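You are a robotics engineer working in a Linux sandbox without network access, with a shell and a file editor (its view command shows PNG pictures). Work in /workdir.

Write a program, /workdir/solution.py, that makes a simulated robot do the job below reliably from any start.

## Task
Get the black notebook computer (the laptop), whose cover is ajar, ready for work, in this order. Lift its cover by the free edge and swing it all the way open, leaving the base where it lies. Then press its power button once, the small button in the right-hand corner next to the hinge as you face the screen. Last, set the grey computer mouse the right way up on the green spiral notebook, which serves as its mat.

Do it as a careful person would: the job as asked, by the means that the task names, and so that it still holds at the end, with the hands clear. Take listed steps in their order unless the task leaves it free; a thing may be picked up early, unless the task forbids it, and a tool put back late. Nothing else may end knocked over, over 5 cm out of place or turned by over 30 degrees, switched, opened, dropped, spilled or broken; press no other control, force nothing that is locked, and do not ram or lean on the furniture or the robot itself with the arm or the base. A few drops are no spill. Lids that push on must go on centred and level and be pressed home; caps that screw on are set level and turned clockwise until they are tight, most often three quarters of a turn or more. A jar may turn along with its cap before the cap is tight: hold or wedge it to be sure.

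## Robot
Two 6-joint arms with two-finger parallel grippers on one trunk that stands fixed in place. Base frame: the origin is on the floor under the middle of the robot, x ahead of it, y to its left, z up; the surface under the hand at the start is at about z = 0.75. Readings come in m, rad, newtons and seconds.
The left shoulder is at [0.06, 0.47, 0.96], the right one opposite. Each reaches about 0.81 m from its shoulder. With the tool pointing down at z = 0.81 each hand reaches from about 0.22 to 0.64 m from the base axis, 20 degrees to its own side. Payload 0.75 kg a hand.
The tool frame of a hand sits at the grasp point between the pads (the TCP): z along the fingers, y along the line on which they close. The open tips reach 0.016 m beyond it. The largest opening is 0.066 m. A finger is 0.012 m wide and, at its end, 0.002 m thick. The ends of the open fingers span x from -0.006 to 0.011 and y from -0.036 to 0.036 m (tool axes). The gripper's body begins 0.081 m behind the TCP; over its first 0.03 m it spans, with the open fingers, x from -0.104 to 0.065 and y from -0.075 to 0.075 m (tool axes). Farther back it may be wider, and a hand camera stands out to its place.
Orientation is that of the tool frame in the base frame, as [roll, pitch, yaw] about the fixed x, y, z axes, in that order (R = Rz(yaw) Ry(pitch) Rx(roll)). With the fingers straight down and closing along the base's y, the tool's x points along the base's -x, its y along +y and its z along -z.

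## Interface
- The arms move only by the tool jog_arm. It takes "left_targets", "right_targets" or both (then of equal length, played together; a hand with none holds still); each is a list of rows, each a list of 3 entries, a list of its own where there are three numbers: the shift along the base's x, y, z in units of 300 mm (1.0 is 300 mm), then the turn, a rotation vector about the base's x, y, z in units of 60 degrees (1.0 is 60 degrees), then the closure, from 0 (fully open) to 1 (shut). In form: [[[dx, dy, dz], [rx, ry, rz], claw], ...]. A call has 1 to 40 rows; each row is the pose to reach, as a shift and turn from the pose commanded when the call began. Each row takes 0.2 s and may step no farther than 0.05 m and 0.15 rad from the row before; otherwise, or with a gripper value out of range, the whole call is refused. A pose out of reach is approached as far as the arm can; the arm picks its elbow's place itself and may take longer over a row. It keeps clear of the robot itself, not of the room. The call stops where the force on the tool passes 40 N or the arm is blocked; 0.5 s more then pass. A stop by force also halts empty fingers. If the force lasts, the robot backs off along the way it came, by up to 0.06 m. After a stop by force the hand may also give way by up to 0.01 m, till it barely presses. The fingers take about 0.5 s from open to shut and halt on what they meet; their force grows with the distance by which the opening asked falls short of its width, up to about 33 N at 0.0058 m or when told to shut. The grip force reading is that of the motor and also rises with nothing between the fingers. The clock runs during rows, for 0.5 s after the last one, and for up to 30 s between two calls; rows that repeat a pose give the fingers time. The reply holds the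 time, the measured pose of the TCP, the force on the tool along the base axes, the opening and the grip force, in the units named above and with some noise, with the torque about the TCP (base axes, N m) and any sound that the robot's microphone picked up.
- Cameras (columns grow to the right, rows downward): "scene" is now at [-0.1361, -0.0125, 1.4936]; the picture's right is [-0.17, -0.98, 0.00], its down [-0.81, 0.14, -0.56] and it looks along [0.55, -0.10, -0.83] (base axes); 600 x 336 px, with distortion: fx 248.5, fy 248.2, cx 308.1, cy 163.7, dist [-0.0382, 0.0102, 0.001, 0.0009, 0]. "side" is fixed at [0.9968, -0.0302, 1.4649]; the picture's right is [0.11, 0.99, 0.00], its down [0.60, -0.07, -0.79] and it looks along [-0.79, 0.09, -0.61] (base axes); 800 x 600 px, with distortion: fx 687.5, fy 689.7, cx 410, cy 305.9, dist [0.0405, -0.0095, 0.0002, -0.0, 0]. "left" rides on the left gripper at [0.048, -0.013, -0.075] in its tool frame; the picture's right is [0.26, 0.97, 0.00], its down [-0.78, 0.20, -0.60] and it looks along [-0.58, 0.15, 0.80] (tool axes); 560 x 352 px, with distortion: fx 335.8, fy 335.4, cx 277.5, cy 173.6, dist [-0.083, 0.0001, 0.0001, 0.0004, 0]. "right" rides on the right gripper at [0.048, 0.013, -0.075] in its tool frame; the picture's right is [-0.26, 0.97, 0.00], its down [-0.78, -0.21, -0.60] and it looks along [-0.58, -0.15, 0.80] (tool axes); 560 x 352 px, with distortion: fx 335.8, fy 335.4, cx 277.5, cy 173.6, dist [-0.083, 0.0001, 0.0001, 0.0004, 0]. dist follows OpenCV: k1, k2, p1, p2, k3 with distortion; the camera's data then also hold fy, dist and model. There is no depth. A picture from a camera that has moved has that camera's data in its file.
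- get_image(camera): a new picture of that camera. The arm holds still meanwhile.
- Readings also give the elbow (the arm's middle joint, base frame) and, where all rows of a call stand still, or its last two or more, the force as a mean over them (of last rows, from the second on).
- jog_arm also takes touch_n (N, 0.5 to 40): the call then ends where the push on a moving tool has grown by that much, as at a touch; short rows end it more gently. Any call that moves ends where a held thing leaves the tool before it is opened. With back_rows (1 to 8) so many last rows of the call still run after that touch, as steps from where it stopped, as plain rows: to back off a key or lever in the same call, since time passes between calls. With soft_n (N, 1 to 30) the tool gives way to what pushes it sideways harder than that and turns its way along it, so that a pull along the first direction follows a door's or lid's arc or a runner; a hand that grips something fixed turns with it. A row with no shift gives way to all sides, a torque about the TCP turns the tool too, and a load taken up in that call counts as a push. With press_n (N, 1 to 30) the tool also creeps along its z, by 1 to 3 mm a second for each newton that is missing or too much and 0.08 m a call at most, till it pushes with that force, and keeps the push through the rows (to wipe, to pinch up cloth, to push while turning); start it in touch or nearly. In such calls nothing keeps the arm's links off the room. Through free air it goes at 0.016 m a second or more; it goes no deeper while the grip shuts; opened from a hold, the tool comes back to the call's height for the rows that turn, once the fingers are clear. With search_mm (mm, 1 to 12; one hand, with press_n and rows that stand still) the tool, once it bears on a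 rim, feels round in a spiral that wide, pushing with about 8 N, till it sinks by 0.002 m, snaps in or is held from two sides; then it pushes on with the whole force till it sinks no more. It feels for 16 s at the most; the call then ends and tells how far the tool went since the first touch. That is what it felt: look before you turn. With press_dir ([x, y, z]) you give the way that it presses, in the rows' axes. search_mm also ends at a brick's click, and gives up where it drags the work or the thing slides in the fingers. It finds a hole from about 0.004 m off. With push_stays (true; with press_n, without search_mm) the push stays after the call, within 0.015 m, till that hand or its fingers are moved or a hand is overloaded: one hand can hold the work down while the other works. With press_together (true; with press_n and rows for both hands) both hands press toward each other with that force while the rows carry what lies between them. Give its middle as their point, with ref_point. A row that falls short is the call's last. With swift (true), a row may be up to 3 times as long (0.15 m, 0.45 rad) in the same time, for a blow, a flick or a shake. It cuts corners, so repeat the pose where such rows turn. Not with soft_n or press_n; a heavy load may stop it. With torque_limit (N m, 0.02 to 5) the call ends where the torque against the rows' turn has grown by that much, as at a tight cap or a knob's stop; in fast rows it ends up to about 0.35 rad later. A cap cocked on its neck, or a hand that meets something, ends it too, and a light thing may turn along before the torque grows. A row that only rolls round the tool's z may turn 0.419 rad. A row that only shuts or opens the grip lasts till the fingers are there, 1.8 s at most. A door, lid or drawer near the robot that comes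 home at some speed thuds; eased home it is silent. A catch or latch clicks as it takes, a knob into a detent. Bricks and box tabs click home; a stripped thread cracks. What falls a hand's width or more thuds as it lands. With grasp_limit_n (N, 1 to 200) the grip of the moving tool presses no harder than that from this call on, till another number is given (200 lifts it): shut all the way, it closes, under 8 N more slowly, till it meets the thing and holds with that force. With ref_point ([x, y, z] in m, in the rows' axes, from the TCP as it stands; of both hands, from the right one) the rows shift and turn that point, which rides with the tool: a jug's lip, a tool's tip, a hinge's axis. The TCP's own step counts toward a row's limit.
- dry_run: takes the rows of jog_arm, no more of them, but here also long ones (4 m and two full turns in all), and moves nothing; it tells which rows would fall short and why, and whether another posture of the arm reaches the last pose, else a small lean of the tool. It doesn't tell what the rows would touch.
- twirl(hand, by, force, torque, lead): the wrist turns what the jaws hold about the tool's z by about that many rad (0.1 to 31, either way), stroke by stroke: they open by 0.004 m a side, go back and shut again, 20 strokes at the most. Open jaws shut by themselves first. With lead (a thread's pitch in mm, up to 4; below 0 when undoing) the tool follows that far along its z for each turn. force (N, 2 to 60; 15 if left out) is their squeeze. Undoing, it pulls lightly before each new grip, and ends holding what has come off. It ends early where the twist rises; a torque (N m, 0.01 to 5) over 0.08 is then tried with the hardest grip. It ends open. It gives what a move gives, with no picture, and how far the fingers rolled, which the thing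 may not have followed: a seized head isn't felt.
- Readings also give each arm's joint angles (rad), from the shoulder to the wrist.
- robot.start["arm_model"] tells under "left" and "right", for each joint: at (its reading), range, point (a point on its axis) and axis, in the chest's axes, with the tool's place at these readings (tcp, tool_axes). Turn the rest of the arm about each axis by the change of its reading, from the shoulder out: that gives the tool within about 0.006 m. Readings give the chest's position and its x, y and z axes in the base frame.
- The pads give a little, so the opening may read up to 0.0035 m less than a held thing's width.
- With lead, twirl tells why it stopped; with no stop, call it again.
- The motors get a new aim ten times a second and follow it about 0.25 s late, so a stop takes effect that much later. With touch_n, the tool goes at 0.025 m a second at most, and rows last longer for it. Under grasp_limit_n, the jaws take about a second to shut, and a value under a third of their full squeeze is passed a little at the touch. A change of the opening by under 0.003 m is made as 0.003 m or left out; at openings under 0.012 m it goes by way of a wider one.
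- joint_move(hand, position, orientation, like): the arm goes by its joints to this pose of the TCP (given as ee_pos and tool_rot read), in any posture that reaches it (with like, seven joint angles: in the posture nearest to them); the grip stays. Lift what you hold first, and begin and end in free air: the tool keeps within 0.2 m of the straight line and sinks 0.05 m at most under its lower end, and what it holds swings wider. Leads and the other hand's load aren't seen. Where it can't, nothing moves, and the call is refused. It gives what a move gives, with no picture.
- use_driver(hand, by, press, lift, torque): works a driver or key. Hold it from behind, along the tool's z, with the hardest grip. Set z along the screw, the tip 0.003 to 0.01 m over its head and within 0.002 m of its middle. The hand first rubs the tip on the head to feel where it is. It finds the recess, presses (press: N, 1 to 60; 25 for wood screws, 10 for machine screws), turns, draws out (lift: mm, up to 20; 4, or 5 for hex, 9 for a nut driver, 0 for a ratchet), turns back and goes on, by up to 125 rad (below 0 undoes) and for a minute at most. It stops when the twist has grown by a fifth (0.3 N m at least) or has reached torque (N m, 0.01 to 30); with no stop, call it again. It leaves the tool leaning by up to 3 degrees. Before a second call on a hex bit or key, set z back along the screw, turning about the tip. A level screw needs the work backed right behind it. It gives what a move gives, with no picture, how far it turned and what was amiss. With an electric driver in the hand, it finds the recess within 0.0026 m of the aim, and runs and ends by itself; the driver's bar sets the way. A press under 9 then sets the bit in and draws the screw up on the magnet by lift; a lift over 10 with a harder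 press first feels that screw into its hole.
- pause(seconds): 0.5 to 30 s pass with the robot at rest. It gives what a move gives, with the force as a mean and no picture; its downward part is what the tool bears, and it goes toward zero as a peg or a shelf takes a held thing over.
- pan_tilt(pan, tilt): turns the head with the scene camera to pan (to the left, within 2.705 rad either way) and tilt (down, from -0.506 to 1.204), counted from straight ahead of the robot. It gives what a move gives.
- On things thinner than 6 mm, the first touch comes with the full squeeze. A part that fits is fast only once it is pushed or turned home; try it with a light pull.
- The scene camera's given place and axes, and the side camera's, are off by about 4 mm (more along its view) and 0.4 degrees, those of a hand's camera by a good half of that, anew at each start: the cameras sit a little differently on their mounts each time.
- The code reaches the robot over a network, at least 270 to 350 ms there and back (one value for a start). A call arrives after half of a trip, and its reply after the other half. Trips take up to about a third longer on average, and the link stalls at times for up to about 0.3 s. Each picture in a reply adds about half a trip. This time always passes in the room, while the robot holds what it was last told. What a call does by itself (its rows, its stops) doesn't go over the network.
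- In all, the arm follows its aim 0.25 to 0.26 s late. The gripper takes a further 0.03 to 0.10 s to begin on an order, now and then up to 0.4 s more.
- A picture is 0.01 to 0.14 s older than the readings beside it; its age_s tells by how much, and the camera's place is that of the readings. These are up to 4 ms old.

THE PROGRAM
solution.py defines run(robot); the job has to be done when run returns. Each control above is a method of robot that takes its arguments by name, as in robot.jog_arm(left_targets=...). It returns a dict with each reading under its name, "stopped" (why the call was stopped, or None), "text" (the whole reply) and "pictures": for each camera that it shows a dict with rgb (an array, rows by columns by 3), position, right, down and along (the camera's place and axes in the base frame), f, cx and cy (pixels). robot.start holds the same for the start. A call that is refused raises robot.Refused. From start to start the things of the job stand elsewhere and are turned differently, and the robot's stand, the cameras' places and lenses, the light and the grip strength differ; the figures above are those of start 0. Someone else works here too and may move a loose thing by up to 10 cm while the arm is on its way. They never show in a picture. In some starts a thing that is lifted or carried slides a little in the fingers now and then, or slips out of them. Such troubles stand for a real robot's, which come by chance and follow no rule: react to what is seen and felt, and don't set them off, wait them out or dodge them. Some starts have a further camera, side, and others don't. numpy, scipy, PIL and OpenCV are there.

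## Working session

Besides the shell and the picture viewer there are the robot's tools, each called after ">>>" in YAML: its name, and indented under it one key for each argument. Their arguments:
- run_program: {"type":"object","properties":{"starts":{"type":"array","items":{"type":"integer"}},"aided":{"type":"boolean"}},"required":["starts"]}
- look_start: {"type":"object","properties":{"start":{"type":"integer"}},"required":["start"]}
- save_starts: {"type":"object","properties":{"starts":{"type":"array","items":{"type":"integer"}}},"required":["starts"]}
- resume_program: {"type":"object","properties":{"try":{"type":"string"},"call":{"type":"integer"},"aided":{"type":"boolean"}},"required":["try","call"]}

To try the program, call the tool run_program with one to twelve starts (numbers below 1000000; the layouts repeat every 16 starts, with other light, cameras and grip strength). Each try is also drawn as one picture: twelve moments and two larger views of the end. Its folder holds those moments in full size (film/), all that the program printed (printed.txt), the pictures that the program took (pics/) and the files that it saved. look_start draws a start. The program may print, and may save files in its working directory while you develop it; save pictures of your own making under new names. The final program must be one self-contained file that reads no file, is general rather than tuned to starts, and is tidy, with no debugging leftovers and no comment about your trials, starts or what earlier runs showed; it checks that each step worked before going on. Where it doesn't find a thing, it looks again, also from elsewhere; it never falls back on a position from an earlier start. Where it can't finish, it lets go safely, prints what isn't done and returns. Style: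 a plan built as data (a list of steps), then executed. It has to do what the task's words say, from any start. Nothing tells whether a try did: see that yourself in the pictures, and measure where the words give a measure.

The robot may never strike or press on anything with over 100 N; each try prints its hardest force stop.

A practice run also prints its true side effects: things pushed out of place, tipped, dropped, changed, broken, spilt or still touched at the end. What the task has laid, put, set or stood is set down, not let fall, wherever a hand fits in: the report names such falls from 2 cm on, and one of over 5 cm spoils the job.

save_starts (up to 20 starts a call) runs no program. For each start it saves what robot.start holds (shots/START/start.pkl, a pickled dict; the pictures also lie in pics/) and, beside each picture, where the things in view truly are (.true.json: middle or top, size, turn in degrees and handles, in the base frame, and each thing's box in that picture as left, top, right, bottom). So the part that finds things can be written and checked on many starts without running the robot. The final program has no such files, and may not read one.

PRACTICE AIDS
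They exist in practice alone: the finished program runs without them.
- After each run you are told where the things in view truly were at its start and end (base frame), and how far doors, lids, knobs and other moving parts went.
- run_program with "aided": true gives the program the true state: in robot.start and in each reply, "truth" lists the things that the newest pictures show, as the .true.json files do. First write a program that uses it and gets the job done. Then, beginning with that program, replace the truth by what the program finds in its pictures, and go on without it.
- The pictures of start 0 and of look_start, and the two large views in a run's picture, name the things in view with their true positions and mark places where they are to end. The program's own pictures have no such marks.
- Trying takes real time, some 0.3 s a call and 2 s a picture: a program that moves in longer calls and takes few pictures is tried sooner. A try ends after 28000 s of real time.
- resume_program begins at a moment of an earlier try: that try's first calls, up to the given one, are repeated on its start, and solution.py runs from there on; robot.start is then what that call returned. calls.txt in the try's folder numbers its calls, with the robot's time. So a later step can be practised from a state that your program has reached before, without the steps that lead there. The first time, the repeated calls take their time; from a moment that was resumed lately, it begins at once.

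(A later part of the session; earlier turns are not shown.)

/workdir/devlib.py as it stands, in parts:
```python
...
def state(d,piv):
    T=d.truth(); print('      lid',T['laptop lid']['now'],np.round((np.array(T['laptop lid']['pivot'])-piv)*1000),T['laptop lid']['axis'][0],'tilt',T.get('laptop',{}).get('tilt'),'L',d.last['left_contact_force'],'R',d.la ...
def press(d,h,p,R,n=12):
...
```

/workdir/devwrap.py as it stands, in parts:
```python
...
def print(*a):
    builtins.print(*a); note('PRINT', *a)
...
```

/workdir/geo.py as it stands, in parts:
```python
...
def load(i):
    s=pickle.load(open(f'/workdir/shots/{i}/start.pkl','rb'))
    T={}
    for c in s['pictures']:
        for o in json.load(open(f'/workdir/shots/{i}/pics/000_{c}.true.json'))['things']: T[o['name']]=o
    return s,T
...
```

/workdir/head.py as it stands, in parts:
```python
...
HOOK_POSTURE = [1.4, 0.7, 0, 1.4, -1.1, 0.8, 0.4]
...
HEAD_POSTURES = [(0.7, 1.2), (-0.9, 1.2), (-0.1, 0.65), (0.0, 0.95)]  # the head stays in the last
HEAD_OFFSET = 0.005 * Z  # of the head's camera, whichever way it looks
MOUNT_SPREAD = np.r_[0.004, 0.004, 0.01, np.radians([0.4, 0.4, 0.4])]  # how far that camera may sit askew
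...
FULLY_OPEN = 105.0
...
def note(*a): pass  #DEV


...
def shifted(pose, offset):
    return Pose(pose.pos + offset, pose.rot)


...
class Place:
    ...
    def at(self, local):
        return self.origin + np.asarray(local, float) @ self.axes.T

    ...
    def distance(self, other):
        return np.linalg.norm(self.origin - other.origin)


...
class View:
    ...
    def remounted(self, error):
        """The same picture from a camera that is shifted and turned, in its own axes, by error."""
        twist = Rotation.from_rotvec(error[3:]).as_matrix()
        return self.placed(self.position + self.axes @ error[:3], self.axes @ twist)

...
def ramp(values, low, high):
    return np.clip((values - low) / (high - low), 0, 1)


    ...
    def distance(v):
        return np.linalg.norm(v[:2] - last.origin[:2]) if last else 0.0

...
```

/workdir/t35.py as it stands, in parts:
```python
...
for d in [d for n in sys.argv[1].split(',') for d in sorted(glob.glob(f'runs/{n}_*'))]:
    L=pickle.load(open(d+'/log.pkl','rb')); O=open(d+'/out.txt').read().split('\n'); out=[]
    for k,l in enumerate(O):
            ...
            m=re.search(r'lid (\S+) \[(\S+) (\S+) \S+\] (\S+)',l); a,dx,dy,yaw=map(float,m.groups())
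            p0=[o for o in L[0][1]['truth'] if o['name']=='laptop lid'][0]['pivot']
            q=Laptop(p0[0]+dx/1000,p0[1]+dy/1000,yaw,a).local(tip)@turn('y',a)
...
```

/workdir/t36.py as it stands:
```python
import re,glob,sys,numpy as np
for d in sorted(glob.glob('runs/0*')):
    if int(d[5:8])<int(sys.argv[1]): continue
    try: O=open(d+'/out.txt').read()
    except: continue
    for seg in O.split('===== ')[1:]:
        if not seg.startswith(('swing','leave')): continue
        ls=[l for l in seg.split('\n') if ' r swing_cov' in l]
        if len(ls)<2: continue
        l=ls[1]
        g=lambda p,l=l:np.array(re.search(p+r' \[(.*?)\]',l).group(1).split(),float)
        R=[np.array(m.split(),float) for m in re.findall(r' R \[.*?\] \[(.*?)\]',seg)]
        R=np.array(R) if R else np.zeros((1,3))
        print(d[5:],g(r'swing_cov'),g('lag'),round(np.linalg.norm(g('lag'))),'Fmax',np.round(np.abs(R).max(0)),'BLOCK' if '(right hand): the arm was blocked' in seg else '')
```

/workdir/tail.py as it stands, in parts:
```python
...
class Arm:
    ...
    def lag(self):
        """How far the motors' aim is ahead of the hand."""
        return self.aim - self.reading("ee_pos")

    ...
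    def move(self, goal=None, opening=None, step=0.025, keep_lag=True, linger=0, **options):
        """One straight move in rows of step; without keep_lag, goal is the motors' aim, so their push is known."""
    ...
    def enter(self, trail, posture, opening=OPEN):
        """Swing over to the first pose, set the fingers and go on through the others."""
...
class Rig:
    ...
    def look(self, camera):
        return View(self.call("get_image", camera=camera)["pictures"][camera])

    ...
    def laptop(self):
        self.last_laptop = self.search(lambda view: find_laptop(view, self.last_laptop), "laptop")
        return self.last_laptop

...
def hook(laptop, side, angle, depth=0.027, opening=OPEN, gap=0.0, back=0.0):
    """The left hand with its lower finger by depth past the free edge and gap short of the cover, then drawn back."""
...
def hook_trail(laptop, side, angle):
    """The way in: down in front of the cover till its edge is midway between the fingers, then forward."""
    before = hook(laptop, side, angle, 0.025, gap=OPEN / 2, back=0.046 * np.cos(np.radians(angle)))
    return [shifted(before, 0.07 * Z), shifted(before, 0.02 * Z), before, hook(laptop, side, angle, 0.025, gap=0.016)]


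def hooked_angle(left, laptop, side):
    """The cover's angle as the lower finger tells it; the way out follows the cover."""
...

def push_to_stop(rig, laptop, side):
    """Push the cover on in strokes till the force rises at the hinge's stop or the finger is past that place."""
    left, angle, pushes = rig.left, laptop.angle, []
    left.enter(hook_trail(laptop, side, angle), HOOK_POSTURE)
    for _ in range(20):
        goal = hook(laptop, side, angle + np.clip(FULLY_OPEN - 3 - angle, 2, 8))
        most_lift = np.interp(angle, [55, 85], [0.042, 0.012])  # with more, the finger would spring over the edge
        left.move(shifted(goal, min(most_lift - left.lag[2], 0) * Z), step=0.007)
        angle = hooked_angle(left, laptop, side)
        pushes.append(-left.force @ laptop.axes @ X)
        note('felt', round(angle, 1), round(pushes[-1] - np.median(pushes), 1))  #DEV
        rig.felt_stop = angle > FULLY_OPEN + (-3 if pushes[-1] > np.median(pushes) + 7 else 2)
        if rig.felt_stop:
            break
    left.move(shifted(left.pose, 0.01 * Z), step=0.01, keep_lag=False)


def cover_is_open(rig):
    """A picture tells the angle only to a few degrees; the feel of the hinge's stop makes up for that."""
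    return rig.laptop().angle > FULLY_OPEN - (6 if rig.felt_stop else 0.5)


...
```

```bash
cd /workdir && python3 t35.py 043 push_to_s "ang dep F dx"; grep -c PRINT runs/043*/out.txt; for d in runs/043*; do echo $d; awk '/swing the cover/{p=1} p' $d/out.txt | grep -E 'felt' | awk '{printf "%s(%s) ",$3,$4}'; echo;  grep laptop $d/out.txt | tail -1; done; python3 t36.py 43;  awk '/swing the cover/{p=1} p' runs/043_start125/out.txt | grep push_to | cut -c1-200 | tail -7
```

```text
043_start115
  ang  50  51  57  65  73  82  90  98 104 105 105 105 105
  dep  31  33  32  25  25  25  24  26  26  26  25  25  27
  F    14  34  25  28  28  26  26  25  24  30  30  33  20
  dx    5   7   8   8   8   8   8   8   8   8  10  13  13
043_start124
  ang  50  53  60  68  76  84  92 100 102 103 105 105 105
  dep  26  30  29  28  29  21  24  25  26  26  25  26  27
  F    15  32  30  24  27  23  20  22  13  21  20  31  19
  dx    1   1   1   1   1   1   1   1   1   1   1   2   3
043_start125
  ang  49  51  58  64  71  80  88  96  98 100 101 103 103
  dep  17  20  20  20  20  22  32  30  30  30  30  29  30
  F    14  32  28  25  24  25  25  24  25  24  24  24  19
  dx    2   2   2   3   3   3   3   3   3   3   3   3   3
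043_start162
  ang  50  55  62  71  80  88  96 105 105 105
  dep  29  32  29  25  23  22  26  26  26  26
  F    15  22  19  20  21  20  20  20  28  12
  dx    1   1   1   1   1   1   1   1   3   4
043_start2002
  ang  49  51  58  66  75  82  90  99 103 105 105 105
  dep  29  32  31  30  26  17  24  24  24  25  24  27
  F    13  32  28  30  28  26  26  25  24  24  33  17
  dx    4   5   6   6   6   6   6   6   6   6   8   8
043_start2020
  ang  47  48  53  62  69  77  87  95 103 105 105 105 105 105
  dep  31  33  32  25  25  25  25  28  26  27  27  25  25  28
  F    15  37  32  36  33  31  30  29  29  28  35  36  32  24
  dx   12  14  15  15  15  15  15  15  15  15  17  18  21  21
runs/043_start115/out.txt:0
runs/043_start124/out.txt:0
runs/043_start125/out.txt:0
runs/043_start162/out.txt:0
runs/043_start2002/out.txt:0
runs/043_start2020/out.txt:0
runs/043_start115
50.2(0.0) 56.3(-1.2) 64.4(0.0) 72.3(1.0) 80.1(0.8) 88.6(0.4) 96.6(-0.6) 101.8(-0.5) 103.3(4.1) 104.2(4.7) 105.3(8.0) 
   #123 laptop [507.2 -133.8 -0.9 106.3] 0.424 ERR [4.2 2.2 -0.4 1.3]
runs/043_start124
52.7(0.0) 60.2(-0.4) 67.4(0.0) 75.5(1.2) 83.3(0.5) 91.6(-0.9) 99.5(0.9) 101.5(-5.0) 102.6(0.1) 104.0(0.2) 104.9(9.2) 
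   #122 laptop [444.6 -126.8 1.5 106.2] 0.335 ERR [2.6 1.2 -0.2 1.2]
runs/043_start125
53.9(0.0) 61.2(-0.7) 68.1(-0.7) 75.4(1.1) 84.9(0.2) 92.9(1.5) 101.2(0.8) 102.9(1.9) 104.7(1.7) 106.2(2.4) 107.7(2.5) 
   #122 laptop [438.2 -129.1 1.6 105.5] 0.287 ERR [-4.8 -2.1 -0.7 2.4]
runs/043_start162
53.7(0.0) 60.1(-0.5) 68.8(0.4) 77.4(2.1) 85.5(1.5) 93.5(0.7) 101.6(0.1) 102.7(7.2) 
   #109 laptop [494.7 -31.3 0.9 104.7] 0.363 ERR [0.7 -1.3 -0.2 -0.3]
runs/043_start2002
50.7(0.0) 58.4(-1.2) 65.6(0.0) 74.2(0.4) 81.7(0.6) 89.6(1.1) 97.8(0.0) 101.8(-0.0) 103.8(-1.0) 104.8(7.1) 
   #114 laptop [498.5 -31 -0 106.3] 0.388 ERR [2.5 1 -0 1.3]
runs/043_start2020
47.6(0.0) 53.0(-0.7) 61.4(0.7) 68.7(0.9) 76.9(0.0) 86.1(-0.2) 94.4(-0.1) 102.1(-0.3) 103.9(-0.9) 105.2(4.6) 105.9(5.7) 107.3(3.2) 
   #128 laptop [562.5 -141.4 -3.8 105] 0.467 ERR [4.5 1.6 -0.3 0]
043_start115 [300. -23. 785.] [-18.  -4.  20.] 27 Fmax [12. 12. 26.] 
043_start124 [241. -49. 781.] [-17.  -4.  22.] 28 Fmax [13. 18. 29.] 
043_start125 [225. -51. 782.] [-16.  -4.  20.] 26 Fmax [12. 12. 29.] 
043_start162 [290.  49. 792.] [-16.  -3.  16.] 23 Fmax [13. 22. 24.] 
043_start2002 [295.  52. 789.] [-16.  -4.  18.] 24 Fmax [12. 18. 25.] 
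043_start2020 [362.   2. 783.] [-18.  -3.  22.] 29 Fmax [12. 17. 28.] 
101 l push_to_s [440 -36 1019] e [-0 -2 0] 0 lag [25 18 15] F [-21 14 0] w 66 | lid 87.9 [3 3 0] -1.7 R [225 -47 782] [8 -5 24]
102 l push_to_s [467 -36 1019] e [1 -1 2] 0 lag [26 20 12] F [-20 13 2] w 66 | lid 96.2 [3 3 0] -1.7 R [225 -47 782] [7 -6 25]
103 l push_to_s [472 -36 1018] e [-1 -1 -0] 1 lag [27 21 11] F [-22 11 2] w 66 | lid 97.9 [3 3 0] -1.7 R [225 -46 782] [8 -4 24]
104 l push_to_s [478 -36 1017] e [-1 -2 0] 0 lag [28 23 11] F [-21 11 3] w 66 | lid 99.7 [3 3 0] -1.7 R [225 -46 782] [7 -4 24]
105 l push_to_s [484 -36 1016] e [-2 -2 1] 0 lag [30 25 10] F [-22 9 1] w 66 | lid 101.3 [3 3 0] -1.7 R [225 -46 782] [7 -5 24]
106 l push_to_s [489 -36 1015] e [-2 -2 2] 0 lag [31 27 8] F [-23 7 3] w 66 | lid 102.8 [3 3 0] -1.7 R [225 -46 782] [8 -4 24]
107 l push_to_s [490 -35 1014] e [1 1 -11] 4 lag [-0 -2 11] F [-8 17 0] w 66 | lid 103.1 [3 3 0] -1.7 R [225 -46 782] [7 -7 29]
```

```bash
cd /workdir && grep -h -E 'laptop|=====' runs/043_start125/out.txt | cut -c1-150; for d in runs/04[1-3]* runs/037*; do awk '/===== swing the cover all the way open 0/{getline; print FILENAME, $0}' $d/out.txt; done; grep -n -A75 '^def find_laptop' head.py
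```

```text
   #2 ===== line up the head's camera 0
   #4 laptop [446.1 -132.3 0 20.4] 0.318 ERR [2.1 -2.3 0 0.4]
   #6 laptop [435.9 -133.8 0.3 20.3] 0.286 ERR [-8.1 -3.8 0.3 0.3]
   #8 laptop [441.4 -136.6 0.1 20.3] 0.279 ERR [-2.6 -6.6 0.1 0.3]
   #10 laptop [442.2 -135.4 0.1 20.5] 0.266 ERR [-1.8 -5.4 0.1 0.5]
   #10 ===== line up the hands 0
   #11 laptop [442 -131.6 -0.1 20.6] 0.261 ERR [-2 -1.6 -0.1 0.6]
   #21 laptop [442.1 -131.4 -0 20.5] 0.262 ERR [-1.9 -1.4 -0 0.5]
   #22 laptop [442 -131.8 -0.2 20.5] 0.262 ERR [-2 -1.8 -0.2 0.5]
   #32 laptop [442 -131.3 -0 20.5] 0.263 ERR [-2 -1.3 -0 0.5]
   #33 laptop [442.1 -131.4 -0 20.5] 0.262 ERR [-1.9 -1.4 -0 0.5]
   #33 ===== lift the cover by its free edge 0
   #34 laptop [442.1 -131.3 -0 20.5] 0.262 ERR [-1.9 -1.3 -0 0.5]
   #43 laptop [442 -131.3 -0 20.9] 0.227 ERR [-2 -1.3 -0 0.9]
   #82 laptop [441.5 -130.8 -0.2 49.7] 0.218 ERR [-3.5 -0.8 -0.2 0.5]
   #83 laptop [430 -130.6 -0.1 51.9] 0.217 ERR [-15 -0.6 -0.1 2.7]
   #83 ===== swing the cover all the way open 0
   #84 laptop [429.9 -130.6 -0.1 51.9] 0.223 ERR [-15.1 -0.6 -0.1 2.7]
   #122 laptop [438.2 -129.1 1.6 105.5] 0.287 ERR [-4.8 -2.1 -0.7 2.4]
runs/041_start125/out.txt    #85 laptop [436.4 -130.5 -0.2 51.4] 0.262 ERR [-7.6 -0.5 -0.2 1.4]
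runs/041_start2002/out.txt    #79 laptop [497.7 -29.5 -0.3 50.2] 0.371 ERR [3.7 0.5 -0.3 -0.4]
runs/041_start2004/out.txt    #84 laptop [550.8 -136.1 -1.1 47.4] 0.353 ERR [1.8 -2.1 0 -0.9]
runs/041_start2020/out.txt    #88 laptop [561.1 -138 -2.6 47.1] 0.375 ERR [6.1 1 0.2 -0.6]
runs/042_start125/out.txt    #85 laptop [441.4 -130.5 -0.2 49.8] 0.216 ERR [-3.6 -0.5 -0.2 0.6]
runs/042_start2002/out.txt    #76 laptop [498.2 -31 -0.6 48.8] 0.345 ERR [2.2 1 -0.1 -0.2]
runs/042_start2004/out.txt    #83 laptop [552.2 -138.4 -1.8 46.6] 0.352 ERR [0.2 -2.4 -0 -0.7]
runs/042_start2020/out.txt    #88 laptop [559.3 -137.8 -2.8 46.1] 0.374 ERR [4.3 2.2 0.1 -0.5]
runs/043_start115/out.txt    #84 laptop [502.8 -129.9 -1.1 48.9] 0.356 ERR [3.8 4.1 0 -0.7]
runs/043_start124/out.txt    #83 laptop [444.9 -128.5 -0.1 50.8] 0.327 ERR [0.9 1.5 -0.1 0.5]
runs/043_start125/out.txt    #84 laptop [429.9 -130.6 -0.1 51.9] 0.223 ERR [-15.1 -0.6 -0.1 2.7]
runs/043_start162/out.txt    #74 laptop [494.3 -31.3 -0 49.2] 0.328 ERR [1.3 -1.3 -0 -0.6]
runs/043_start2002/out.txt    #76 laptop [498.1 -29.8 -0.4 48.8] 0.376 ERR [2.1 1.2 0.2 -0.4]
runs/043_start2020/out.txt    #88 laptop [559.5 -137.5 -2.7 46.4] 0.379 ERR [4.5 1.5 0.2 -0.6]
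runs/037_start1001/out.txt    #80 laptop [504.7 -82.6 -1.8 52.7] 0.363 ERR [3.7 3.4 -0 -0.7]
runs/037_start2002/out.txt    #78 laptop [504.8 -34.8 -1.9 54.2] 0.382 ERR [3.8 1.2 -0.1 -0.5]
runs/037_start2004/out.txt    #116 laptop [574 -159.9 -8.1 51.3] 0.363 ERR [1 -2.9 -0.1 -0.8]
runs/037_start2012/out.txt    #80 laptop [459 -128.5 -0.6 51] 0.331 ERR [12 3.5 -0.1 -2]
runs/037_start2013/out.txt    #78 laptop [454.6 -128.6 0 51.5] 0.316 ERR [10.6 1.4 0 -2.2]
runs/037_start2014/out.txt    #80 laptop [502.8 -83.2 -1.3 52.5] 0.373 ERR [3.8 0.8 -0.1 -0.4]
279:def find_laptop(view, last=None):
280-    """Fit base and cover to the black outline on the white table; the last sighting settles a close call."""
281-    red, _, blue = np.moveaxis(view.rgb / view.white(), 2, 0)
282-    light = ramp(red, 0.18, 0.75) * ramp(blue - red, 0.4, 0.2)  # the lit screen counts as dark
283-
284-    def fit(sigma, zoom):
285-        weights = cv2.Laplacian(blur(light, sigma), cv2.CV_32F) * sigma - 0.04 * np.float32(light)
286-        total = view.coverage(cv2.fillPoly(weights, [np.int32(view.project(OWN_PLATE))], 0), zoom)
287-        return lambda v: total(Laptop(*v).solids()) * (1 - 0.08 * ramp(distance(v), 0, 0.03))
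288-
289-    def distance(v):
290-        return np.linalg.norm(v[:2] - last.origin[:2]) if last else 0.0
291-
292-    rough, fine = fit(2.5, 1), fit(0.9, 6)
293-    found = []
294-    for angle in (20, 50, 75, 100):
295-        start = max(grid(np.arange(0.38, 0.67, 0.02), np.arange(-0.3, 0.21, 0.02), [0], [angle]), key=rough)
296-        start = climb(rough, start, [0.01, 0.01, 4, 8])[0]
297-        found.append(climb(fine, start, [0.003, 0.003, 1, 2]))
298-    # Seen edge on, a steeper cover looks much like a farther hinge.
299-    trials = best_of(found, 1)[0][0] + grid(np.arange(-0.06, 0.03, 0.005), [0], [0], np.arange(-6, 12, 0.5))
300-    best, score = climb(fine, max(trials, key=fine), [0.002, 0.002, 0.7, 1.5])
301-    note('laptop', best * [1000, 1000, 1, 1], round(score / view.focal[0], 3))  #DEV
302-    return Laptop(*best) if score > 0.15 * view.focal[0] else None
303-
304-
305-def mount_error(sightings):
306-    """How the head's camera sits, from pairs of a view and where it puts one point; misfits are left out."""
307-    def misfit(v, pairs):
308-        point = pairs[0][1] + [v[6], v[7], 0]
309-        gaps = [view.remounted(v[:6] * MOUNT_SPREAD).project(point) - view.project(seen) for view, seen in pairs]
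310-        return np.r_[v[:6], np.ravel(gaps) / 0.25]
311-
312-    for count in range(len(sightings), 0, -1):
313-        fits = [least_squares(misfit, np.zeros(8), args=[pairs]) for pairs in itertools.combinations(sightings, count)]
314-        best = min(fits, key=lambda fit: fit.cost)
315-        if best.cost < 15:
316-            note('mount', count, best.x[:6], round(best.cost, 1))  #DEV
317-            return best.x[:6] * MOUNT_SPREAD
318-    return None
319-
320-
321-def outline_match(view, hand, laptop, sigma):
322-    """A function that rates poses of a hand's camera by how well they put the laptop's outline on the picture's."""
323-    free = np.ones(view.rgb.shape[:2], np.float32)
324-    for side in (-1, 1):
325-        finger = (FINGERTIPS + FINGER * [1, side, 1]) @ hand.rot.T + hand.pos
326-        cv2.fillConvexPoly(free, cv2.convexHull(np.int32(view.project(finger))), 0)
327-    free = cv2.erode(free, np.ones((25, 25)))
328-    light = blur(ramp(view.rgb[..., 1] / view.white()[1], 0.18, 0.75) * free, sigma) / (blur(free, sigma) + 0.001)
329-    outline, steps = laptop.outline(view.position)
330-    outward = (view.project(outline + steps) - view.project(outline))[:, ::-1] * [-1, 1]
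331-
332-    def match(camera):
333-        uv = view.placed(*camera).project(outline)
334-        step = sample(light, uv + sigma * unit(outward)) - sample(light, uv - sigma * unit(outward))
335-        return (step * np.linalg.norm(outward, axis=-1) * sample(free, uv) * view.shows(uv)).sum() / view.focal[0]
336-
337-    return match
338-
339-
340-def joint_error(model, sightings, laptop):
341-    """How far an arm's joints are off their readings, from pairs of its hand's view of the laptop and the readings."""
342-    def rating(sigma):
343-        matches = [outline_match(view, model.tool(joints), laptop, sigma) for view, joints in sightings]
344-        return lambda v: sum(match(model.corrected(view.position, view.axes, joints, v * JOINT_SPREAD))
345-                             for match, (view, joints) in zip(matches, sightings)) - 0.005 * v @ v
346-
347-    best = np.zeros(len(JOINT_SPREAD))
348-    for sigma in (30, 12, 5, 2.5):
349-        best, score = climb(rating(sigma), best, np.full_like(best, sigma / 20))
350-    note('joints', np.degrees(best * JOINT_SPREAD), round(score, 2))  #DEV
351-    return best * JOINT_SPREAD if score > 1.0 else None
352-
353-
354-def screen_is_lit(view, laptop):
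```

```bash
cd /workdir && cat > t37.py <<'E'
import sys,pickle,glob
from multiprocessing import Pool
src=open('head.py').read()
def go(d):
    L=pickle.load(open(d+'/log.pkl','rb')); out=[]
    for prior in ('0.08 * ramp(distance(v), 0, 0.03)','0.12 * ramp(distance(v), 0, 0.015)'):
        G={}; exec(src.replace('0.08 * ramp(distance(v), 0, 0.03)',prior),G); G['note']=lambda *a:None; np=G['np']
        S=[(i,r) for i,(n,r) in enumerate(L) if n=='get_image' and 'scene' in r['pictures']]
        sg=[]
        for i,r in S[:4]:
            v=G['View'](r['pictures']['scene']); l=G['find_laptop'](v)
            if l: sg.append((v,l.at([-.1,0,0])))
        me=G['mount_error'](sg); last=None; row=[]
        for i,r in S[4:]:
            if np.linalg.norm(np.array(L[i-1][1].get('right_ee_pos',r.get('right_ee_pos',[.3,-.47,1.08])))-[.3,-.47,1.08])>.05: continue
            t=[o for o in r['truth'] if o['name']=='laptop lid'][0]
            if t['now']<25 and last: continue
            v=G['View'](r['pictures']['scene']).remounted(me); v.position+=G['HEAD_OFFSET']
            last=G['find_laptop'](v,last)
            row.append(f"{t['now']:.0f}:{(last.origin[0]-t['pivot'][0])*1000:.0f}/{last.angle-t['now']:.1f}")
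            if len(row)>4: break
        out.append(' '.join(row))
    return d[5:]+'  '+'  ||  '.join(out)
ds=[d for n in ('029','030','037','041','042','043') for d in sorted(glob.glob(f'runs/{n}*')) if int(d.split('start')[1])%16 in (12,13,4)]
with Pool(8) as p: print('\n'.join(p.map(go,ds)))
E
time python3 t37.py
```

```text
029_start108  20:-2/0.6 56:3/-0.6 56:3/-0.7 56:4/-0.8 105:7/-1.8  ||  20:-2/0.6 56:-2/0.2 56:-1/0.1 56:-1/0.1 105:3/-0.5
029_start124  20:2/0.6 56:-1/0.5 56:1/0.2 56:2/0.0 105:7/-0.4  ||  20:2/0.6 56:-2/0.7 56:-2/0.7 56:-2/0.7 105:3/0.8
029_start125  20:-2/0.7 52:5/-1.1 52:7/-1.5 52:7/-1.5 105:2/-0.2  ||  20:-2/0.7 52:8/-1.6 52:8/-1.6 52:8/-1.6 105:15/-4.7
029_start140  20:-1/0.9 54:13/-2.4 54:14/-2.6 54:14/-2.6 105:6/-1.3  ||  20:-1/0.9 54:15/-2.7 54:15/-2.8 54:15/-2.7 105:19/-5.6
029_start141  20:1/0.6 54:20/-3.5 54:20/-3.5 54:20/-3.5 105:6/-1.3  ||  20:1/0.6 54:0/0.1 54:0/0.1 54:0/0.1 105:2/-0.1
030_start140  20:-2/0.6 54:16/-3.1 54:17/-3.3 105:5/-1.1 105:5/-1.0  ||  20:-2/0.6 54:17/-3.3 54:17/-3.3 105:21/-6.5 105:21/-6.4
030_start156  20:3/0.5 57:4/-0.3 57:5/-0.4 105:8/-0.2 105:8/-0.2  ||  20:3/0.5 57:3/-0.1 57:3/-0.1 105:7/0.3 105:7/0.3
030_start164  20:2/0.5 56:4/-0.6 56:4/-0.6 105:5/0.8 105:5/0.8  ||  20:2/0.5 56:4/-0.5 56:4/-0.5 105:6/0.4 105:6/0.4
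037_start2004  20:-3/0.6 50:1/-0.7 50:1/-0.7 52:1/-0.7 52:1/-0.8  ||  20:-3/0.6 50:1/-0.7 50:1/-0.7 52:1/-0.8 52:1/-0.8
037_start2012  20:2/0.7 53:10/-1.8 53:12/-2.0 53:12/-2.0 105:11/-2.2  ||  20:2/0.7 53:2/-0.1 53:2/-0.3 53:5/-0.7 105:8/-1.1
037_start2013  20:-0/0.3 54:6/-1.4 54:12/-2.6 54:13/-2.7 105:6/-1.4  ||  20:-0/0.3 54:0/-0.3 54:1/-0.4 54:2/-0.6 105:4/-0.6
041_start125  20:-2/0.5 50:-7/1.3 50:-7/1.4 50:-8/1.4 59:-1/-0.3  ||  20:-2/0.5 50:-7/1.1 50:-7/1.3 50:-7/1.4 59:-5/0.4
041_start2004  20:-3/0.5 48:2/-0.9 48:2/-0.9 48:2/-0.9 69:2/-0.8  ||  20:-3/0.5 48:1/-0.7 48:1/-0.8 48:1/-0.8 69:3/-0.9
041_start2020  20:3/0.5 48:6/-0.6 48:6/-0.6 48:6/-0.6 102:6/0.6  ||  20:3/0.5 48:6/-0.6 48:6/-0.7 48:6/-0.6 102:5/0.8
042_start125  20:-2/0.7 49:-4/0.6 49:-4/0.6 49:-4/0.6 63:0/-0.3  ||  20:-2/0.7 49:-3/0.6 49:-3/0.6 49:-4/0.6 63:0/-0.3
042_start2004  20:-2/0.4 47:0/-0.7 47:0/-0.7 47:0/-0.7 102:1/1.2  ||  20:-2/0.4 47:-0/-0.7 47:-0/-0.7 47:-0/-0.7 102:1/1.1
042_start2020  20:3/0.1 47:4/-0.5 47:4/-0.5 47:4/-0.5 104:4/0.4  ||  20:3/0.1 47:4/-0.5 47:4/-0.5 47:4/-0.5 104:4/0.1
043_start124  20:2/0.6 50:1/0.4 50:1/0.5 50:1/0.6 105:3/1.1  ||  20:2/0.6 50:1/0.5 50:1/0.5 50:1/0.6 105:3/1.1
043_start125  20:-2/0.6 49:-4/0.6 49:-15/2.7 49:-15/2.7 103:-5/2.4  ||  20:-2/0.6 49:-3/0.4 49:-3/0.4 49:-3/0.4 103:-1/1.1
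043_start2020  20:2/0.3 47:4/-0.6 47:4/-0.6 47:5/-0.6 105:5/0.0  ||  20:2/0.3 47:5/-0.6 47:5/-0.6 47:5/-0.6 105:4/0.2
real	4m18.446s
user	8m25.999s
sys	0m5.241s
```

```bash
cd /workdir && python3 - <<'E'
s=open('/workdir/tail.py').read()
old=s[s.index('def push_to_stop'):s.index('def cover_is_open')]
new='''def push_to_stop(rig, laptop, side):
    """Push the cover on in strokes till the force rises at the hinge's stop."""
    left, angle, pushes = rig.left, laptop.angle, []
    left.enter(hook_trail(laptop, side, angle), HOOK_POSTURE)
    for _ in range(20):
        goal = hook(laptop, side, angle + np.clip(FULLY_OPEN - 4 - angle, 2, 8))
        most_lift = np.interp(angle, [55, 85], [0.042, 0.012])  # with more, the finger would spring over the edge
        left.move(shifted(goal, min(most_lift - left.lag[2], 0) * Z), step=0.007)
        angle = hooked_angle(left, laptop, side)
        pushes.append(-left.force @ laptop.axes @ X)
        rises = pushes[-2:] - np.median(pushes[-8:])
        note('felt', round(angle, 1), round(rises[-1], 1))  #DEV
        rig.felt_stop = angle > FULLY_OPEN - 6 and max(rises[-1], rises.sum()) > 7 or angle > FULLY_OPEN + 6
        if rig.felt_stop:
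            break
    left.move(shifted(left.pose, 0.01 * Z), step=0.01, keep_lag=False)


'''
s=s.replace(old,new)
open('/workdir/tail.py','w').write(s)
s=open('/workdir/head.py').read()
s=s.replace('''(1 - 0.08 * ramp(distance(v), 0, 0.03))

    def distance(v):
        return np.linalg.norm(v[:2] - last.origin[:2]) if last else 0.0
''','''(1 - 0.08 * novelty(v))

    def novelty(v):
        return ramp(np.linalg.norm(v[:2] - last.origin[:2]), 0, 0.01 if v[3] < 60 else 0.03) if last else 0.0
''')
open('/workdir/head.py','w').write(s)
E
cat tl.sh; ./tl.sh 037; grep -n 'set the mouse' runs/037_start2014/out.txt; awk '/===== set the mouse/{p=1} p' runs/037_start2014/out.txt | cut -c1-170
```

```text
#!/bin/bash
for d in runs/$1_*; do echo -n "${d##*start}: "; grep "| m" $d/out.txt | sed -E 's/(\| m \[[^]]*\] \S+ [0-9]+).*/\1/' | awk '{if ($3=="let_go" && p!="creep") printf " L"; if ($3=="move_mous") printf " G"; if ($NF!=q || $3=="let_go" || $3=="move_mous") printf "%s",($NF>9?"("$NF")":$NF); p=$3;q=$NF}'; echo; done
1001:  G0102010 L00
2002:  G0201010 L00
2004: 
2012:  G10101010 L0100
2013:  G0101010 L00
2014: (14) G(14)(13)(14)(15)(14) L(14)(13)(14)(12)(13)(14)(14)
161:   #148 ===== set the mouse on the notebook 0
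   #148 ===== set the mouse on the notebook 0
   #149 notebook [444.2 218 0.6] 1433 ERR [-0.8 -2 0.6]
   #150 mouse [275.1 212.2 756.1 272.8] 1.92 ERR [-1.9 0.2 6.1 -0.2]
   #150 mouse [275.1 212.2 756.1 272.8] 1.92 ERR [-1.9 0.2 6.1 -0.2]
151 l hover [274 215 1025] e [-1 2 5] 3 lag [-1 -2 0] F [1 1 7] w 66 | m [277 212 769] -177.0 0
152 l hover [278 210 880] e [3 -2 -0] 1 lag [-1 -2 -1] F [2 0 7] w 66 | m [277 212 769] -177.0 0
   #153 camera [-3.6 -3.6 1.1]
   #153 mouse [274.1 210.5 750.9 273.5] 2.38 ERR [-2.9 -1.5 0.9 0.5]
   #154 lean 0
155 l straddle_ [274 180 822] e [-2 6 -6] 2 lag [1 -3 2] F [-6 10 2] w 66 | m [297 234 769] 177.0 14
   #156 mouse [289.2 235.4 750.1 273] 1.62 ERR [-7.8 1.4 0.1 6]
   #157 lean 0
158 l straddle_ [288 199 816] e [-3 0 -10] 2 lag [4 -3 13] F [7 -10 -6] w 66 | m [297 234 769] 177.0 14
   #159 mouse [289.2 234.7 750.3 273.2] 1.39 ERR [-7.8 0.7 0.3 6.2]
   #160 lean 0
161 l straddle_ [290 214 804] e [0 0 1] 0 lag [4 -3 12] F [8 -10 -6] w 66 | m [297 234 769] 177.0 14
   #162 mouse [289.9 234 750.7 273.1] 1.36 ERR [-7.1 -0 0.7 6.1]
   #163 lean 0
164 l creep [290 221 802] e [-0 0 0] 0 lag [5 -3 12] F [7 -10 -7] w 66 | m [297 234 769] 177.0 14
165 l creep [291 229 799] e [1 0 1] 0 lag [4 -4 11] F [8 -10 -6] w 66 | m [297 234 769] 177.0 14
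166 l creep [291 232 798] e [1 -1 1] 0 lag [3 -3 10] F [7 -10 -6] w 66 | m [297 234 769] 177.0 14
167 l bear_down [291 232 797] e [1 -0 5] 1 lag [2 -3 5] F [6 -6 1] w 66 | m [297 234 769] 177.0 14
168 l bear_down [293 231 795] e [2 -1 4] 1 lag [0 -1 0] F [3 -1 6] w 66 | m [297 234 769] 177.0 14
169 l bear_down [293 231 792] e [0 -0 0] 0 lag [-0 -1 0] F [1 -1 6] w 66 | m [297 234 769] 177.0 14
170 l bear_down [290 233 788] e [-0 0 -0] 0 lag [0 -1 0] F [-3 5 3] w 66 | m [294 235 769] 179.0 14
171 l bear_down [289 232 782] e [-1 -0 -0] 0 lag [1 -1 1] F [0 -0 6] w 66 | m [292 235 769] 180.0 14
172 l bear_down [288 233 779] e [-2 1 0] 0 lag [3 -2 1] F [-3 5 4] w 66 | m [291 235 769] -179.0 14
173 l bear_down [289 233 773] e [-1 0 -0] 0 lag [4 -2 1] F [-6 4 6] w 66 | m [290 235 769] -179.0 14
174 l bear_down [291 234 769] e [1 1 -1] 0 lag [3 -3 2] F [-6 5 6] w 66 | m [290 235 769] -179.0 14
175 l bear_down [292 232 766] e [2 -1 2] 0 lag [2 -2 0] F [-3 4 11] w 66 | m [290 235 769] -179.0 14
176 l bear_down [292 232 766] e [2 -1 2] 0 lag [0 -2 -2] F [-4 8 14] w 66 | m [290 235 769] -179.0 14
178 l ease [292 232 766] e [-0 -0 -2] 0 lag [0 -2 1] F [-4 7 9] w 66 | m [290 235 769] -179.0 14
179 l ease [291 233 766] e [-1 1 -3] 0 lag [1 -3 3] F [-4 6 3] w 66 | m [290 235 769] -179.0 14
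180 l move_mous [291 233 766] e [-0 0 -0] 0 lag [1 -3 3] F [-1 2 4] w 57 | m [291 235 769] -179.0 14
181 l creep [289 235 767] e [-5 2 -6] 1 lag [6 -5 9] F [-4 4 -5] w 57 | m [289 237 769] -179.0 13
182 l creep [291 235 768] e [-2 2 -4] 1 lag [8 -7 13] F [-2 0 -11] w 57 | m [292 237 770] -179.0 13
183 l creep [295 233 773] e [0 0 -1] 0 lag [8 -7 14] F [-2 0 -11] w 57 | m [295 235 776] -179.0 14
184 l creep [297 233 779] e [-0 0 -0] 0 lag [8 -8 15] F [-2 0 -12] w 57 | m [297 235 782] -179.0 14
185 l creep [300 232 785] e [0 -1 -0] 0 lag [8 -6 15] F [-1 1 -12] w 57 | m [300 234 787] -179.0 14
186 l creep [304 233 792] e [0 0 0] 0 lag [7 -6 15] F [-2 0 -11] w 57 | m [304 235 794] -179.0 14
187 l creep [305 232 796] e [-0 -1 -0] 0 lag [7 -5 15] F [-2 0 -12] w 57 | m [306 234 798] -179.0 14
188 l creep [323 228 805] e [2 -2 9] 2 lag [5 -3 6] F [-8 6 -0] w 57 | m [323 230 807] -179.0 15
189 l creep [338 228 799] e [0 -0 3] 1 lag [5 -2 4] F [-10 7 1] w 57 | m [338 230 801] -179.0 14
190 l creep [353 227 796] e [-0 0 0] 0 lag [5 -2 4] F [-10 7 2] w 57 | m [353 229 798] -179.0 14
191 l creep [367 225 796] e [-1 0 0] 0 lag [5 -2 4] F [-10 9 1] w 57 | m [367 226 798] -179.0 14
192 l creep [383 224 796] e [1 0 -0] 1 lag [4 -2 4] F [-12 8 1] w 57 | m [383 224 798] -179.0 14
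193 l creep [398 222 796] e [-0 -0 -0] 0 lag [4 -2 4] F [-11 7 2] w 57 | m [398 222 798] -179.0 14
194 l creep [413 220 796] e [0 -0 -1] 0 lag [4 -2 4] F [-11 8 2] w 57 | m [413 220 797] -179.0 14
195 l creep [427 219 795] e [-1 0 -1] 0 lag [5 -1 6] F [-12 7 2] w 57 | m [427 219 797] -179.0 14
196 l creep [441 218 795] e [-0 1 -1] 0 lag [5 -2 6] F [-12 8 2] w 57 | m [442 218 797] -179.0 14
   #197 notebook [444.3 217.6 1.6] 1009 ERR [-0.7 -2.4 1.6]
199 l bear_down [445 217 790] e [1 -0 1] 0 lag [4 -2 6] F [-14 8 1] w 57 | m [446 216 793] -179.0 14
200 l bear_down [447 217 787] e [2 -0 2] 0 lag [2 -1 3] F [-0 1 5] w 57 | m [448 216 789] -179.0 14
201 l bear_down [446 218 782] e [2 1 0] 0 lag [1 -2 3] F [3 -1 4] w 57 | m [447 217 785] -179.0 14
202 l bear_down [446 218 780] e [1 1 2] 0 lag [0 -3 1] F [-6 7 7] w 57 | m [446 217 782] -179.0 14
203 l bear_down [446 218 780] e [1 1 4] 0 lag [-1 -3 -3] F [-2 3 11] w 57 | m [446 217 782] -179.0 14
204 l bear_down [446 218 780] e [0 -0 2] 0 lag [-1 -3 -4] F [-3 4 14] w 57 | m [446 217 782] -179.0 14
205 l ease [446 218 780] e [0 0 -2] 0 lag [-1 -3 -2] F [-2 5 12] w 57 | m [446 217 782] -179.0 14
206 l ease [446 218 780] e [0 0 -2] 0 lag [-1 -3 1] F [-3 4 10] w 57 | m [446 217 782] -179.0 14
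207 l ease [446 218 780] e [-0 -0 -2] 0 lag [-1 -3 3] F [-5 7 7] w 57 | m [446 217 782] -179.0 14
208 l ease [444 217 780] e [-2 -0 -2] 0 lag [1 -3 5] F [-8 7 3] w 57 | m [445 217 782] -179.0 14
209 l let_go [443 217 780] e [-0 -1 -0] 0 lag [1 -2 6] F [-4 3 2] w 66 | m [444 216 782] -179.0 14
210 l creep [442 217 780] e [-3 -0 -3] 0 lag [4 -2 8] F [-9 6 2] w 66 | m [444 216 782] -179.0 14
211 l creep [444 218 782] e [-1 0 -2] 1 lag [5 -3 10] F [-9 5 -1] w 66 | m [444 216 782] -179.0 14
212 l creep [444 218 782] e [-1 0 -3] 0 lag [6 -3 12] F [4 -3 -0] w 66 | m [444 216 782] -179.0 14
213 l creep [445 218 782] e [-0 1 -3] 0 lag [7 -4 16] F [6 -4 -2] w 66 | m [444 216 782] -179.0 14
214 l creep [445 218 782] e [-0 1 -3] 0 lag [7 -5 19] F [8 -7 -4] w 66 | m [444 216 782] -179.0 14
215 l creep [445 218 782] e [-0 1 -3] 0 lag [7 -5 22] F [4 -2 -7] w 66 | m [444 216 782] -179.0 14
216 l creep [446 217 785] e [1 -0 -0] 0 lag [6 -5 22] F [11 -8 -8] w 66 | m [444 216 782] -179.0 14
217 l creep [446 216 789] e [2 -1 1] 1 lag [5 -4 21] F [13 -9 -8] w 66 | m [444 216 782] -179.0 13
218 l creep [444 217 791] e [-1 -0 -0] 0 lag [6 -4 21] F [5 -2 -9] w 66 | m [444 216 782] -179.0 14
219 l creep [443 218 793] e [-2 0 -2] 0 lag [7 -5 23] F [4 -3 -9] w 66 | m [444 216 782] -179.0 14
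220 l creep [444 218 795] e [-1 0 -1] 0 lag [8 -5 24] F [-0 0 -10] w 66 | m [444 216 782] -179.0 14
221 l creep [445 217 798] e [-0 0 -0] 0 lag [9 -5 24] F [-0 0 -10] w 66 | m [444 216 782] -179.0 14
222 l creep [446 216 803] e [2 -1 2] 0 lag [7 -4 22] F [11 -7 -7] w 66 | m [445 216 782] -179.0 12
223 l creep [447 216 805] e [2 -1 1] 1 lag [6 -2 20] F [12 -8 -8] w 66 | m [444 216 782] -179.0 13
224 l creep [445 218 813] e [-1 1 -2] 0 lag [6 -4 23] F [5 -4 -9] w 66 | m [444 216 782] -179.0 14
225 l creep [444 218 823] e [-1 1 -0] 0 lag [7 -5 23] F [-0 1 -10] w 66 | m [444 216 782] -179.0 14
226 l creep [445 217 830] e [0 -1 -0] 0 lag [7 -5 24] F [-1 -0 -9] w 66 | m [444 216 782] -179.0 14
227 l let_go [451 182 866] e [4 0 16] 2 lag [3 -4 7] F [-12 9 -1] w 66 | m [444 216 782] -179.0 14
229 l reach [419 259 982] e [2 -9 -8] 1 lag [-2 2 17] F [14 -10 0] w 66 | m [444 216 782] -179.0 14
230 l reach [414 267 990] e [-2 -1 0] 1 lag [0 3 16] F [14 -9 1] w 66 | m [444 216 782] -179.0 14
231 l withdraw [299 466 1080] e [-1 -4 -0] 5 lag [-5 1 6] F [11 -1 4] w 66 | m [444 216 782] -179.0 14
   #232 notebook [444.5 218 0.8] 1015 ERR [-0.5 -2 0.8]
   #233 mouse [453.9 221.1 755.8 263.6] 2.02 ERR [9.9 5.1 -7.2 -7.4]
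   #234 laptop [494.3 -83.1 0 106.4] 0.366 ERR [1.3 0.9 0 1.4]
   #234 PRINT All steps are done.
```

```bash
cd /workdir && sed -n 1,66p head.py | cut -c1-160; awk '/^def screen_is_lit/{p=1} p' head.py
```

```text
"""Open the laptop, press its power button once and set the mouse on the green notebook."""
import itertools
from collections import namedtuple
from contextlib import suppress
from copy import copy

import cv2
import numpy as np
from scipy.ndimage import map_coordinates
from scipy.optimize import least_squares, minimize
from scipy.spatial.transform import Rotation

# Lengths are in metres, forces in newtons and angles in degrees; joint postures are in radians.
X, Y, Z = np.eye(3)
TABLE = 0.75

# The robot.
OPEN = 0.066
FINGERTIPS = np.array([0.0035, 0.0, 0.0165])  # between the fingers' ends, in tool axes
FINGER = np.array([(5, 33, 0), (-5, 33, 0), (-20, 33, -85), (25, 33, -65), (25, 57, -65)]) / 1000  # from there
STIFFNESS = 2500.0  # of a folded arm
FRICTION = 7.0  # the upward force that a freely sinking hand reads
WRIST_RANGE = 170.0
JOINT_SPREAD = np.radians([1, 0.7, 0, 0.7, 2.5, 2.5, 2.5])  # how far the joints may be off their readings
LOOK_POSTURES = dict(
    left=[[0.5, 0.6, 0, 1.0, 0.9, 2.0, 0.3], [1.1, 0.3, 0, 1.6, 0.5, 0.4, 2.4],
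          [1.4, 0.5, 0, 1.2, -0.5, 1.3, 1.8], [1.2, 0.2, 0, 1.9, -1.2, 0.7, -0.4]],
    right=[[0.3, 0.1, 0, 2.1, 0.9, 1.5, -0.4], [0.3, 0.1, 0, 2.0, 1.3, 0.7, 2.0],
           [1.1, 0.2, 0, 1.6, -0.1, 1.1, 0.5], [1.3, -0.2, 0, 2.3, -1.1, 1.2, -1.5]])
HOOK_POSTURE = [1.4, 0.7, 0, 1.4, -1.1, 0.8, 0.4]
SIDE_HOLD_POSTURE = [0, 0.5, 0, 2.4, 1.2, 1.1, -2.6]
TOP_HOLD_POSTURE = [0.5, 0.5, 0, 2.0, 0.4, 0.4, -2.4]
BUTTON_POSTURE = [0.6, 0.4, 0, 1.8, -0.3, 0.7, -2.3]
HEAD_POSTURES = [(0.7, 1.2), (-0.9, 1.2), (-0.1, 0.65), (0.0, 0.95)]  # the head stays in the last
HEAD_OFFSET = 0.005 * Z  # of the head's camera, whichever way it looks
MOUNT_SPREAD = np.r_[0.004, 0.004, 0.01, np.radians([0.4, 0.4, 0.4])]  # how far that camera may sit askew
OWN_PLATE = np.array([(0.186, y / 10, 0.833) for y in range(-4, 5)] + [(0, 0.4, 0.833), (0, -0.4, 0.833)])

# The things. The laptop's frame has its origin in the middle of the hinge; x points away from the user.
HINGE_HEIGHT = 0.022
BASE_FRONT = -0.2405
HALF_WIDTH = 0.1775
COVER_LENGTH = 0.243
HALF_OPEN = 43.0
FULLY_OPEN = 105.0
BUTTON_CORNER = np.array([-0.023, -0.157, -0.004])
NOTEBOOK_SIZE = np.array([0.21, 0.155, 0.013])
CARRY_HEIGHT = 0.031


class Trouble(Exception):
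    """A step has not worked."""
def note(*a): pass  #DEV


# ---------------------------------------------------------------- geometry

Pose = namedtuple("Pose", "pos rot")


def shifted(pose, offset):
    return Pose(pose.pos + offset, pose.rot)


def turn(axis, degrees):
    return Rotation.from_euler(axis, degrees, degrees=True).as_matrix()
def screen_is_lit(view, laptop):
    screen = laptop.at(grid(np.r_[-0.19:-0.05:8j], np.r_[-0.12:0.12:12j], [0]) @ turn("y", laptop.angle).T)
    colours = view.rgb / view.white()
    note('blue', round(float(np.median(sample(colours[..., 2] - colours[..., 0], view.project(screen)))), 2))  #DEV
    return np.median(sample(colours[..., 2] - colours[..., 0], view.project(screen))) > 0.15


def find_notebook(view):
    """Fit the notebook to the largest green patch; dark parts of the picture may hide some of it."""
    def greenness(rgb):
        rgb = blur(rgb, 0.7) / view.white()
        return ramp((rgb[..., 1] - rgb[..., [0, 2]].max(-1)) / (rgb[..., 1] + 0.15), 0.1, 0.25)

    top, places = view.from_above([0.45, 0.0, TABLE], 0.65, 0.005)
    green = greenness(top) * (places[..., 0] < 0.75)
    patch = blur(green, 10)
    if patch.max() < 0.25:
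        return None
    middle = places[np.unravel_index(patch.argmax(), patch.shape)]
    weights = greenness(view.rgb) - 0.5 * ramp(view.rgb[..., 2] / view.white()[2], 0.45, 0.7)
    total = view.coverage(np.float32(weights), 2)

    def fit(v):
        return total(Notebook(*v).solids())

    found = [climb(fit, np.array([middle[0], middle[1], yaw]), [0.015, 0.015, 8]) for yaw in (-45, 0, 45, 90)]
    note('notebook', best_of(found, 1)[0][0] * [1000, 1000, 1], round(best_of(found, 1)[0][1]))  #DEV
    return Notebook(*best_of(found, 1)[0][0])


def dark_spots(view, centre, reach):
    """Places near centre that look like a mouse's wheel: dark, on an even grey."""
    cell = 0.002
    top, places = view.from_above([centre[0], centre[1], TABLE + 0.036], reach, cell)
    level = blur(np.log(top.min(2) + 15), 1.8)
    ring = [np.roll(level, np.int32(np.round(7 * turn("z", a)[0, :2])), (0, 1)) for a in range(0, 360, 30)]
    low, high = np.sort(ring, axis=0)[[4, 10]]
    in_reach = view.shows(view.project(places)) & (places[..., 0] < 0.68)
    depth = (low - level - (high - low)) * in_reach * (low > np.log(0.25 * view.white().min() + 15))
    peaks = (depth > 0.04) & (depth == cv2.dilate(depth, np.ones((9, 9))))
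    return places[peaks][np.argsort(-depth[peaks])[:16]]


def mouse_likeness(view, pixels_per_mm, sigma):
    """A function that rates poses (x, y, z, yaw) by outline, wheel slot, seams and even grey."""
    close_up = ramp(pixels_per_mm, 0.4, 1.0)
    image = view.log_grey(sigma)
    shade = -np.log((blur(view.rgb, sigma) / view.white()).min(2) + 0.05)

    def likeness(pose, shifts=np.zeros(3)):
        mouse = Place(pose[:3], pose[3])

        def pixels(points):
            return view.project(mouse.at(points) + shifts[..., None, :])

        def across(points, normals, span):
            uv = pixels(points)
            step = unit(view.project(mouse.at(points + 1e-4 * normals)) - view.project(mouse.at(points))) * span * sigma
            return sample(image, np.array([uv - step, uv, uv + step])) * view.shows(uv)

        def seam(points, normal):
            before, on, after = across(points, normal, 2.5)
            return saturate((before + after) / 2 - on, 0.1 / sigma).mean(-1)

        grazing = 0.1 - np.abs((unit(mouse.local(view.position) - SHELL) * SHELL_NORMALS).sum(-1))
        inner, _, outer = across(SHELL[grazing > 0], SHELL_NORMALS[grazing > 0], 1.5)
        outline = np.average(saturate(np.abs(outer - inner), 0.1), -1, grazing[grazing > 0])
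        inner, _, outer = across(SLOT_EDGES, SLOT_NORMALS, 1.5)
        slot = saturate(outer - inner, 0.3).mean(-1)
        seams = (seam(CROSS_SEAM, X) + 0.5 * seam(MIDDLE_SEAM, Y)) * close_up
        body = sample(shade, pixels(PLAIN_SHELL))
        flaws = 2 * body.std(-1) + np.interp(body.mean(-1), [0.1, 0.25, 0.8, 1.4], [0.5 - 0.5 * close_up, 0, 0, 1.5])
        afloat = (pose[2] - TABLE - 0.006) / 0.04 / min(pixels_per_mm, 1)
        globals()['TERMS'] = np.round([outline, slot, seams, flaws, body.mean()], 2) if globals().get('DBG') else 0  #DEV
        return 2 * outline + 1.5 * slot + seams - flaws - afloat ** 2

    return likeness


def find_mouse(view, centre, reach, least=1.2):
    """The grey mouse within reach of centre; its x axis points at its nose."""
    pixels_per_mm = view.focal[0] / np.linalg.norm(view.position - centre) / 1000
    rough = mouse_likeness(view, pixels_per_mm, 0.4 + 1.1 * pixels_per_mm)
    fine = mouse_likeness(view, pixels_per_mm, 0.5 + 0.3 * pixels_per_mm)
    starts = []
    for spot, yaw in itertools.product(dark_spots(view, centre, reach), range(0, 360, 10)):
        shifts = Place(np.zeros(3), yaw).at(grid(np.r_[-8:8:9j], (-2, 0, 2), [0]) / 1000 - WHEEL_SLOT.mean(0))
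        pose = np.r_[spot + shifts[0], yaw]
        scores = rough(pose, shifts - shifts[0])
        starts.append((np.r_[spot + shifts[scores.argmax()], yaw], scores.max()))
    found = [climb(rough, start, [0.002, 0.002, 0.004, 4]) for start, _ in best_of(starts, 10)]
    found = [climb(fine, start, [0.001, 0.001, 0.002, 1.5]) for start, _ in best_of(found, 4)]
    for pose, score in best_of(found, 1):
        globals().update(FOUND=found, FINE=fine, SCORE=score)  #DEV
        note('mouse', pose * [1000, 1000, 1000, 1], round(score, 2))  #DEV
        if score > least:
            return Place(pose[:3], pose[3])
    return None


def find_button(view, guess, reach):
    """The place of the power symbol within reach of guess."""
    cell = 0.0004
    top, places = view.from_above(guess, reach + 25 * cell, cell)
    chequer = np.indices(top.shape[:2], np.float32).sum(0) % 2  # a wholly blank patch would match anything
    grey = blur(top.mean(2), 0.7) + chequer
    found = []
    for scale in (0.88, 1.0, 1.14):
        down, right = np.mgrid[-25:26, -25:26] * cell * 1000 / scale
        radius = np.hypot(down, right)
        symbol = (np.abs(radius - 1.95) < 0.45) | ((np.abs(right) < 0.45) & (np.abs(down - 1.6) < 1.5))
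        match = cv2.matchTemplate(grey, blur(0.25 * (radius < 4.5) + symbol, 1.2), cv2.TM_CCOEFF_NORMED)
        row, column = np.unravel_index(match.argmax(), match.shape)
        found.append((places[row + 25, column + 25], match.max()))
    place, score = best_of(found, 1)[0]
    note('button', place * 1000, round(float(score), 2))  #DEV
    return place if score > 0.7 else None


def find_fingertips(view, hand):
    """Where a hand's camera sees the point between the ends of its open fingers, in tool axes."""
    edges = []
    for side in (-OPEN / 2, OPEN / 2):
        a, b = np.array([0.005, side, 0]), np.array([-0.005, side, 0])
        edges += [(a, b), (a, a + [0.0058, 0, -0.02]), (b, b + [-0.002, 0, -0.011])]
    model = np.array([a + (b - a) * np.linspace(0.1, 0.9, 12)[:, None] for a, b in edges])
    image = view.log_grey(1.3)

    def score(tips):
        uv = view.project((model + tips[..., None, None, :]) @ hand.rot.T + hand.pos)
        across = 1.5 * unit(uv[..., -1:, ::-1] - uv[..., :1, ::-1]) * [1, -1]
        step = sample(image, uv + across) - sample(image, uv - across)
        return np.sqrt(np.abs(step.reshape(*step.shape[:-1], 3, 4).mean(-1))).mean((-1, -2))

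    trials = FINGERTIPS + grid(np.r_[-5.6:5.6:17j], np.r_[-5.6:5.6:17j], range(-7, 8)) / 1000
    return climb(score, trials[score(trials).argmax()], [0.0004] * 3)[0]
```

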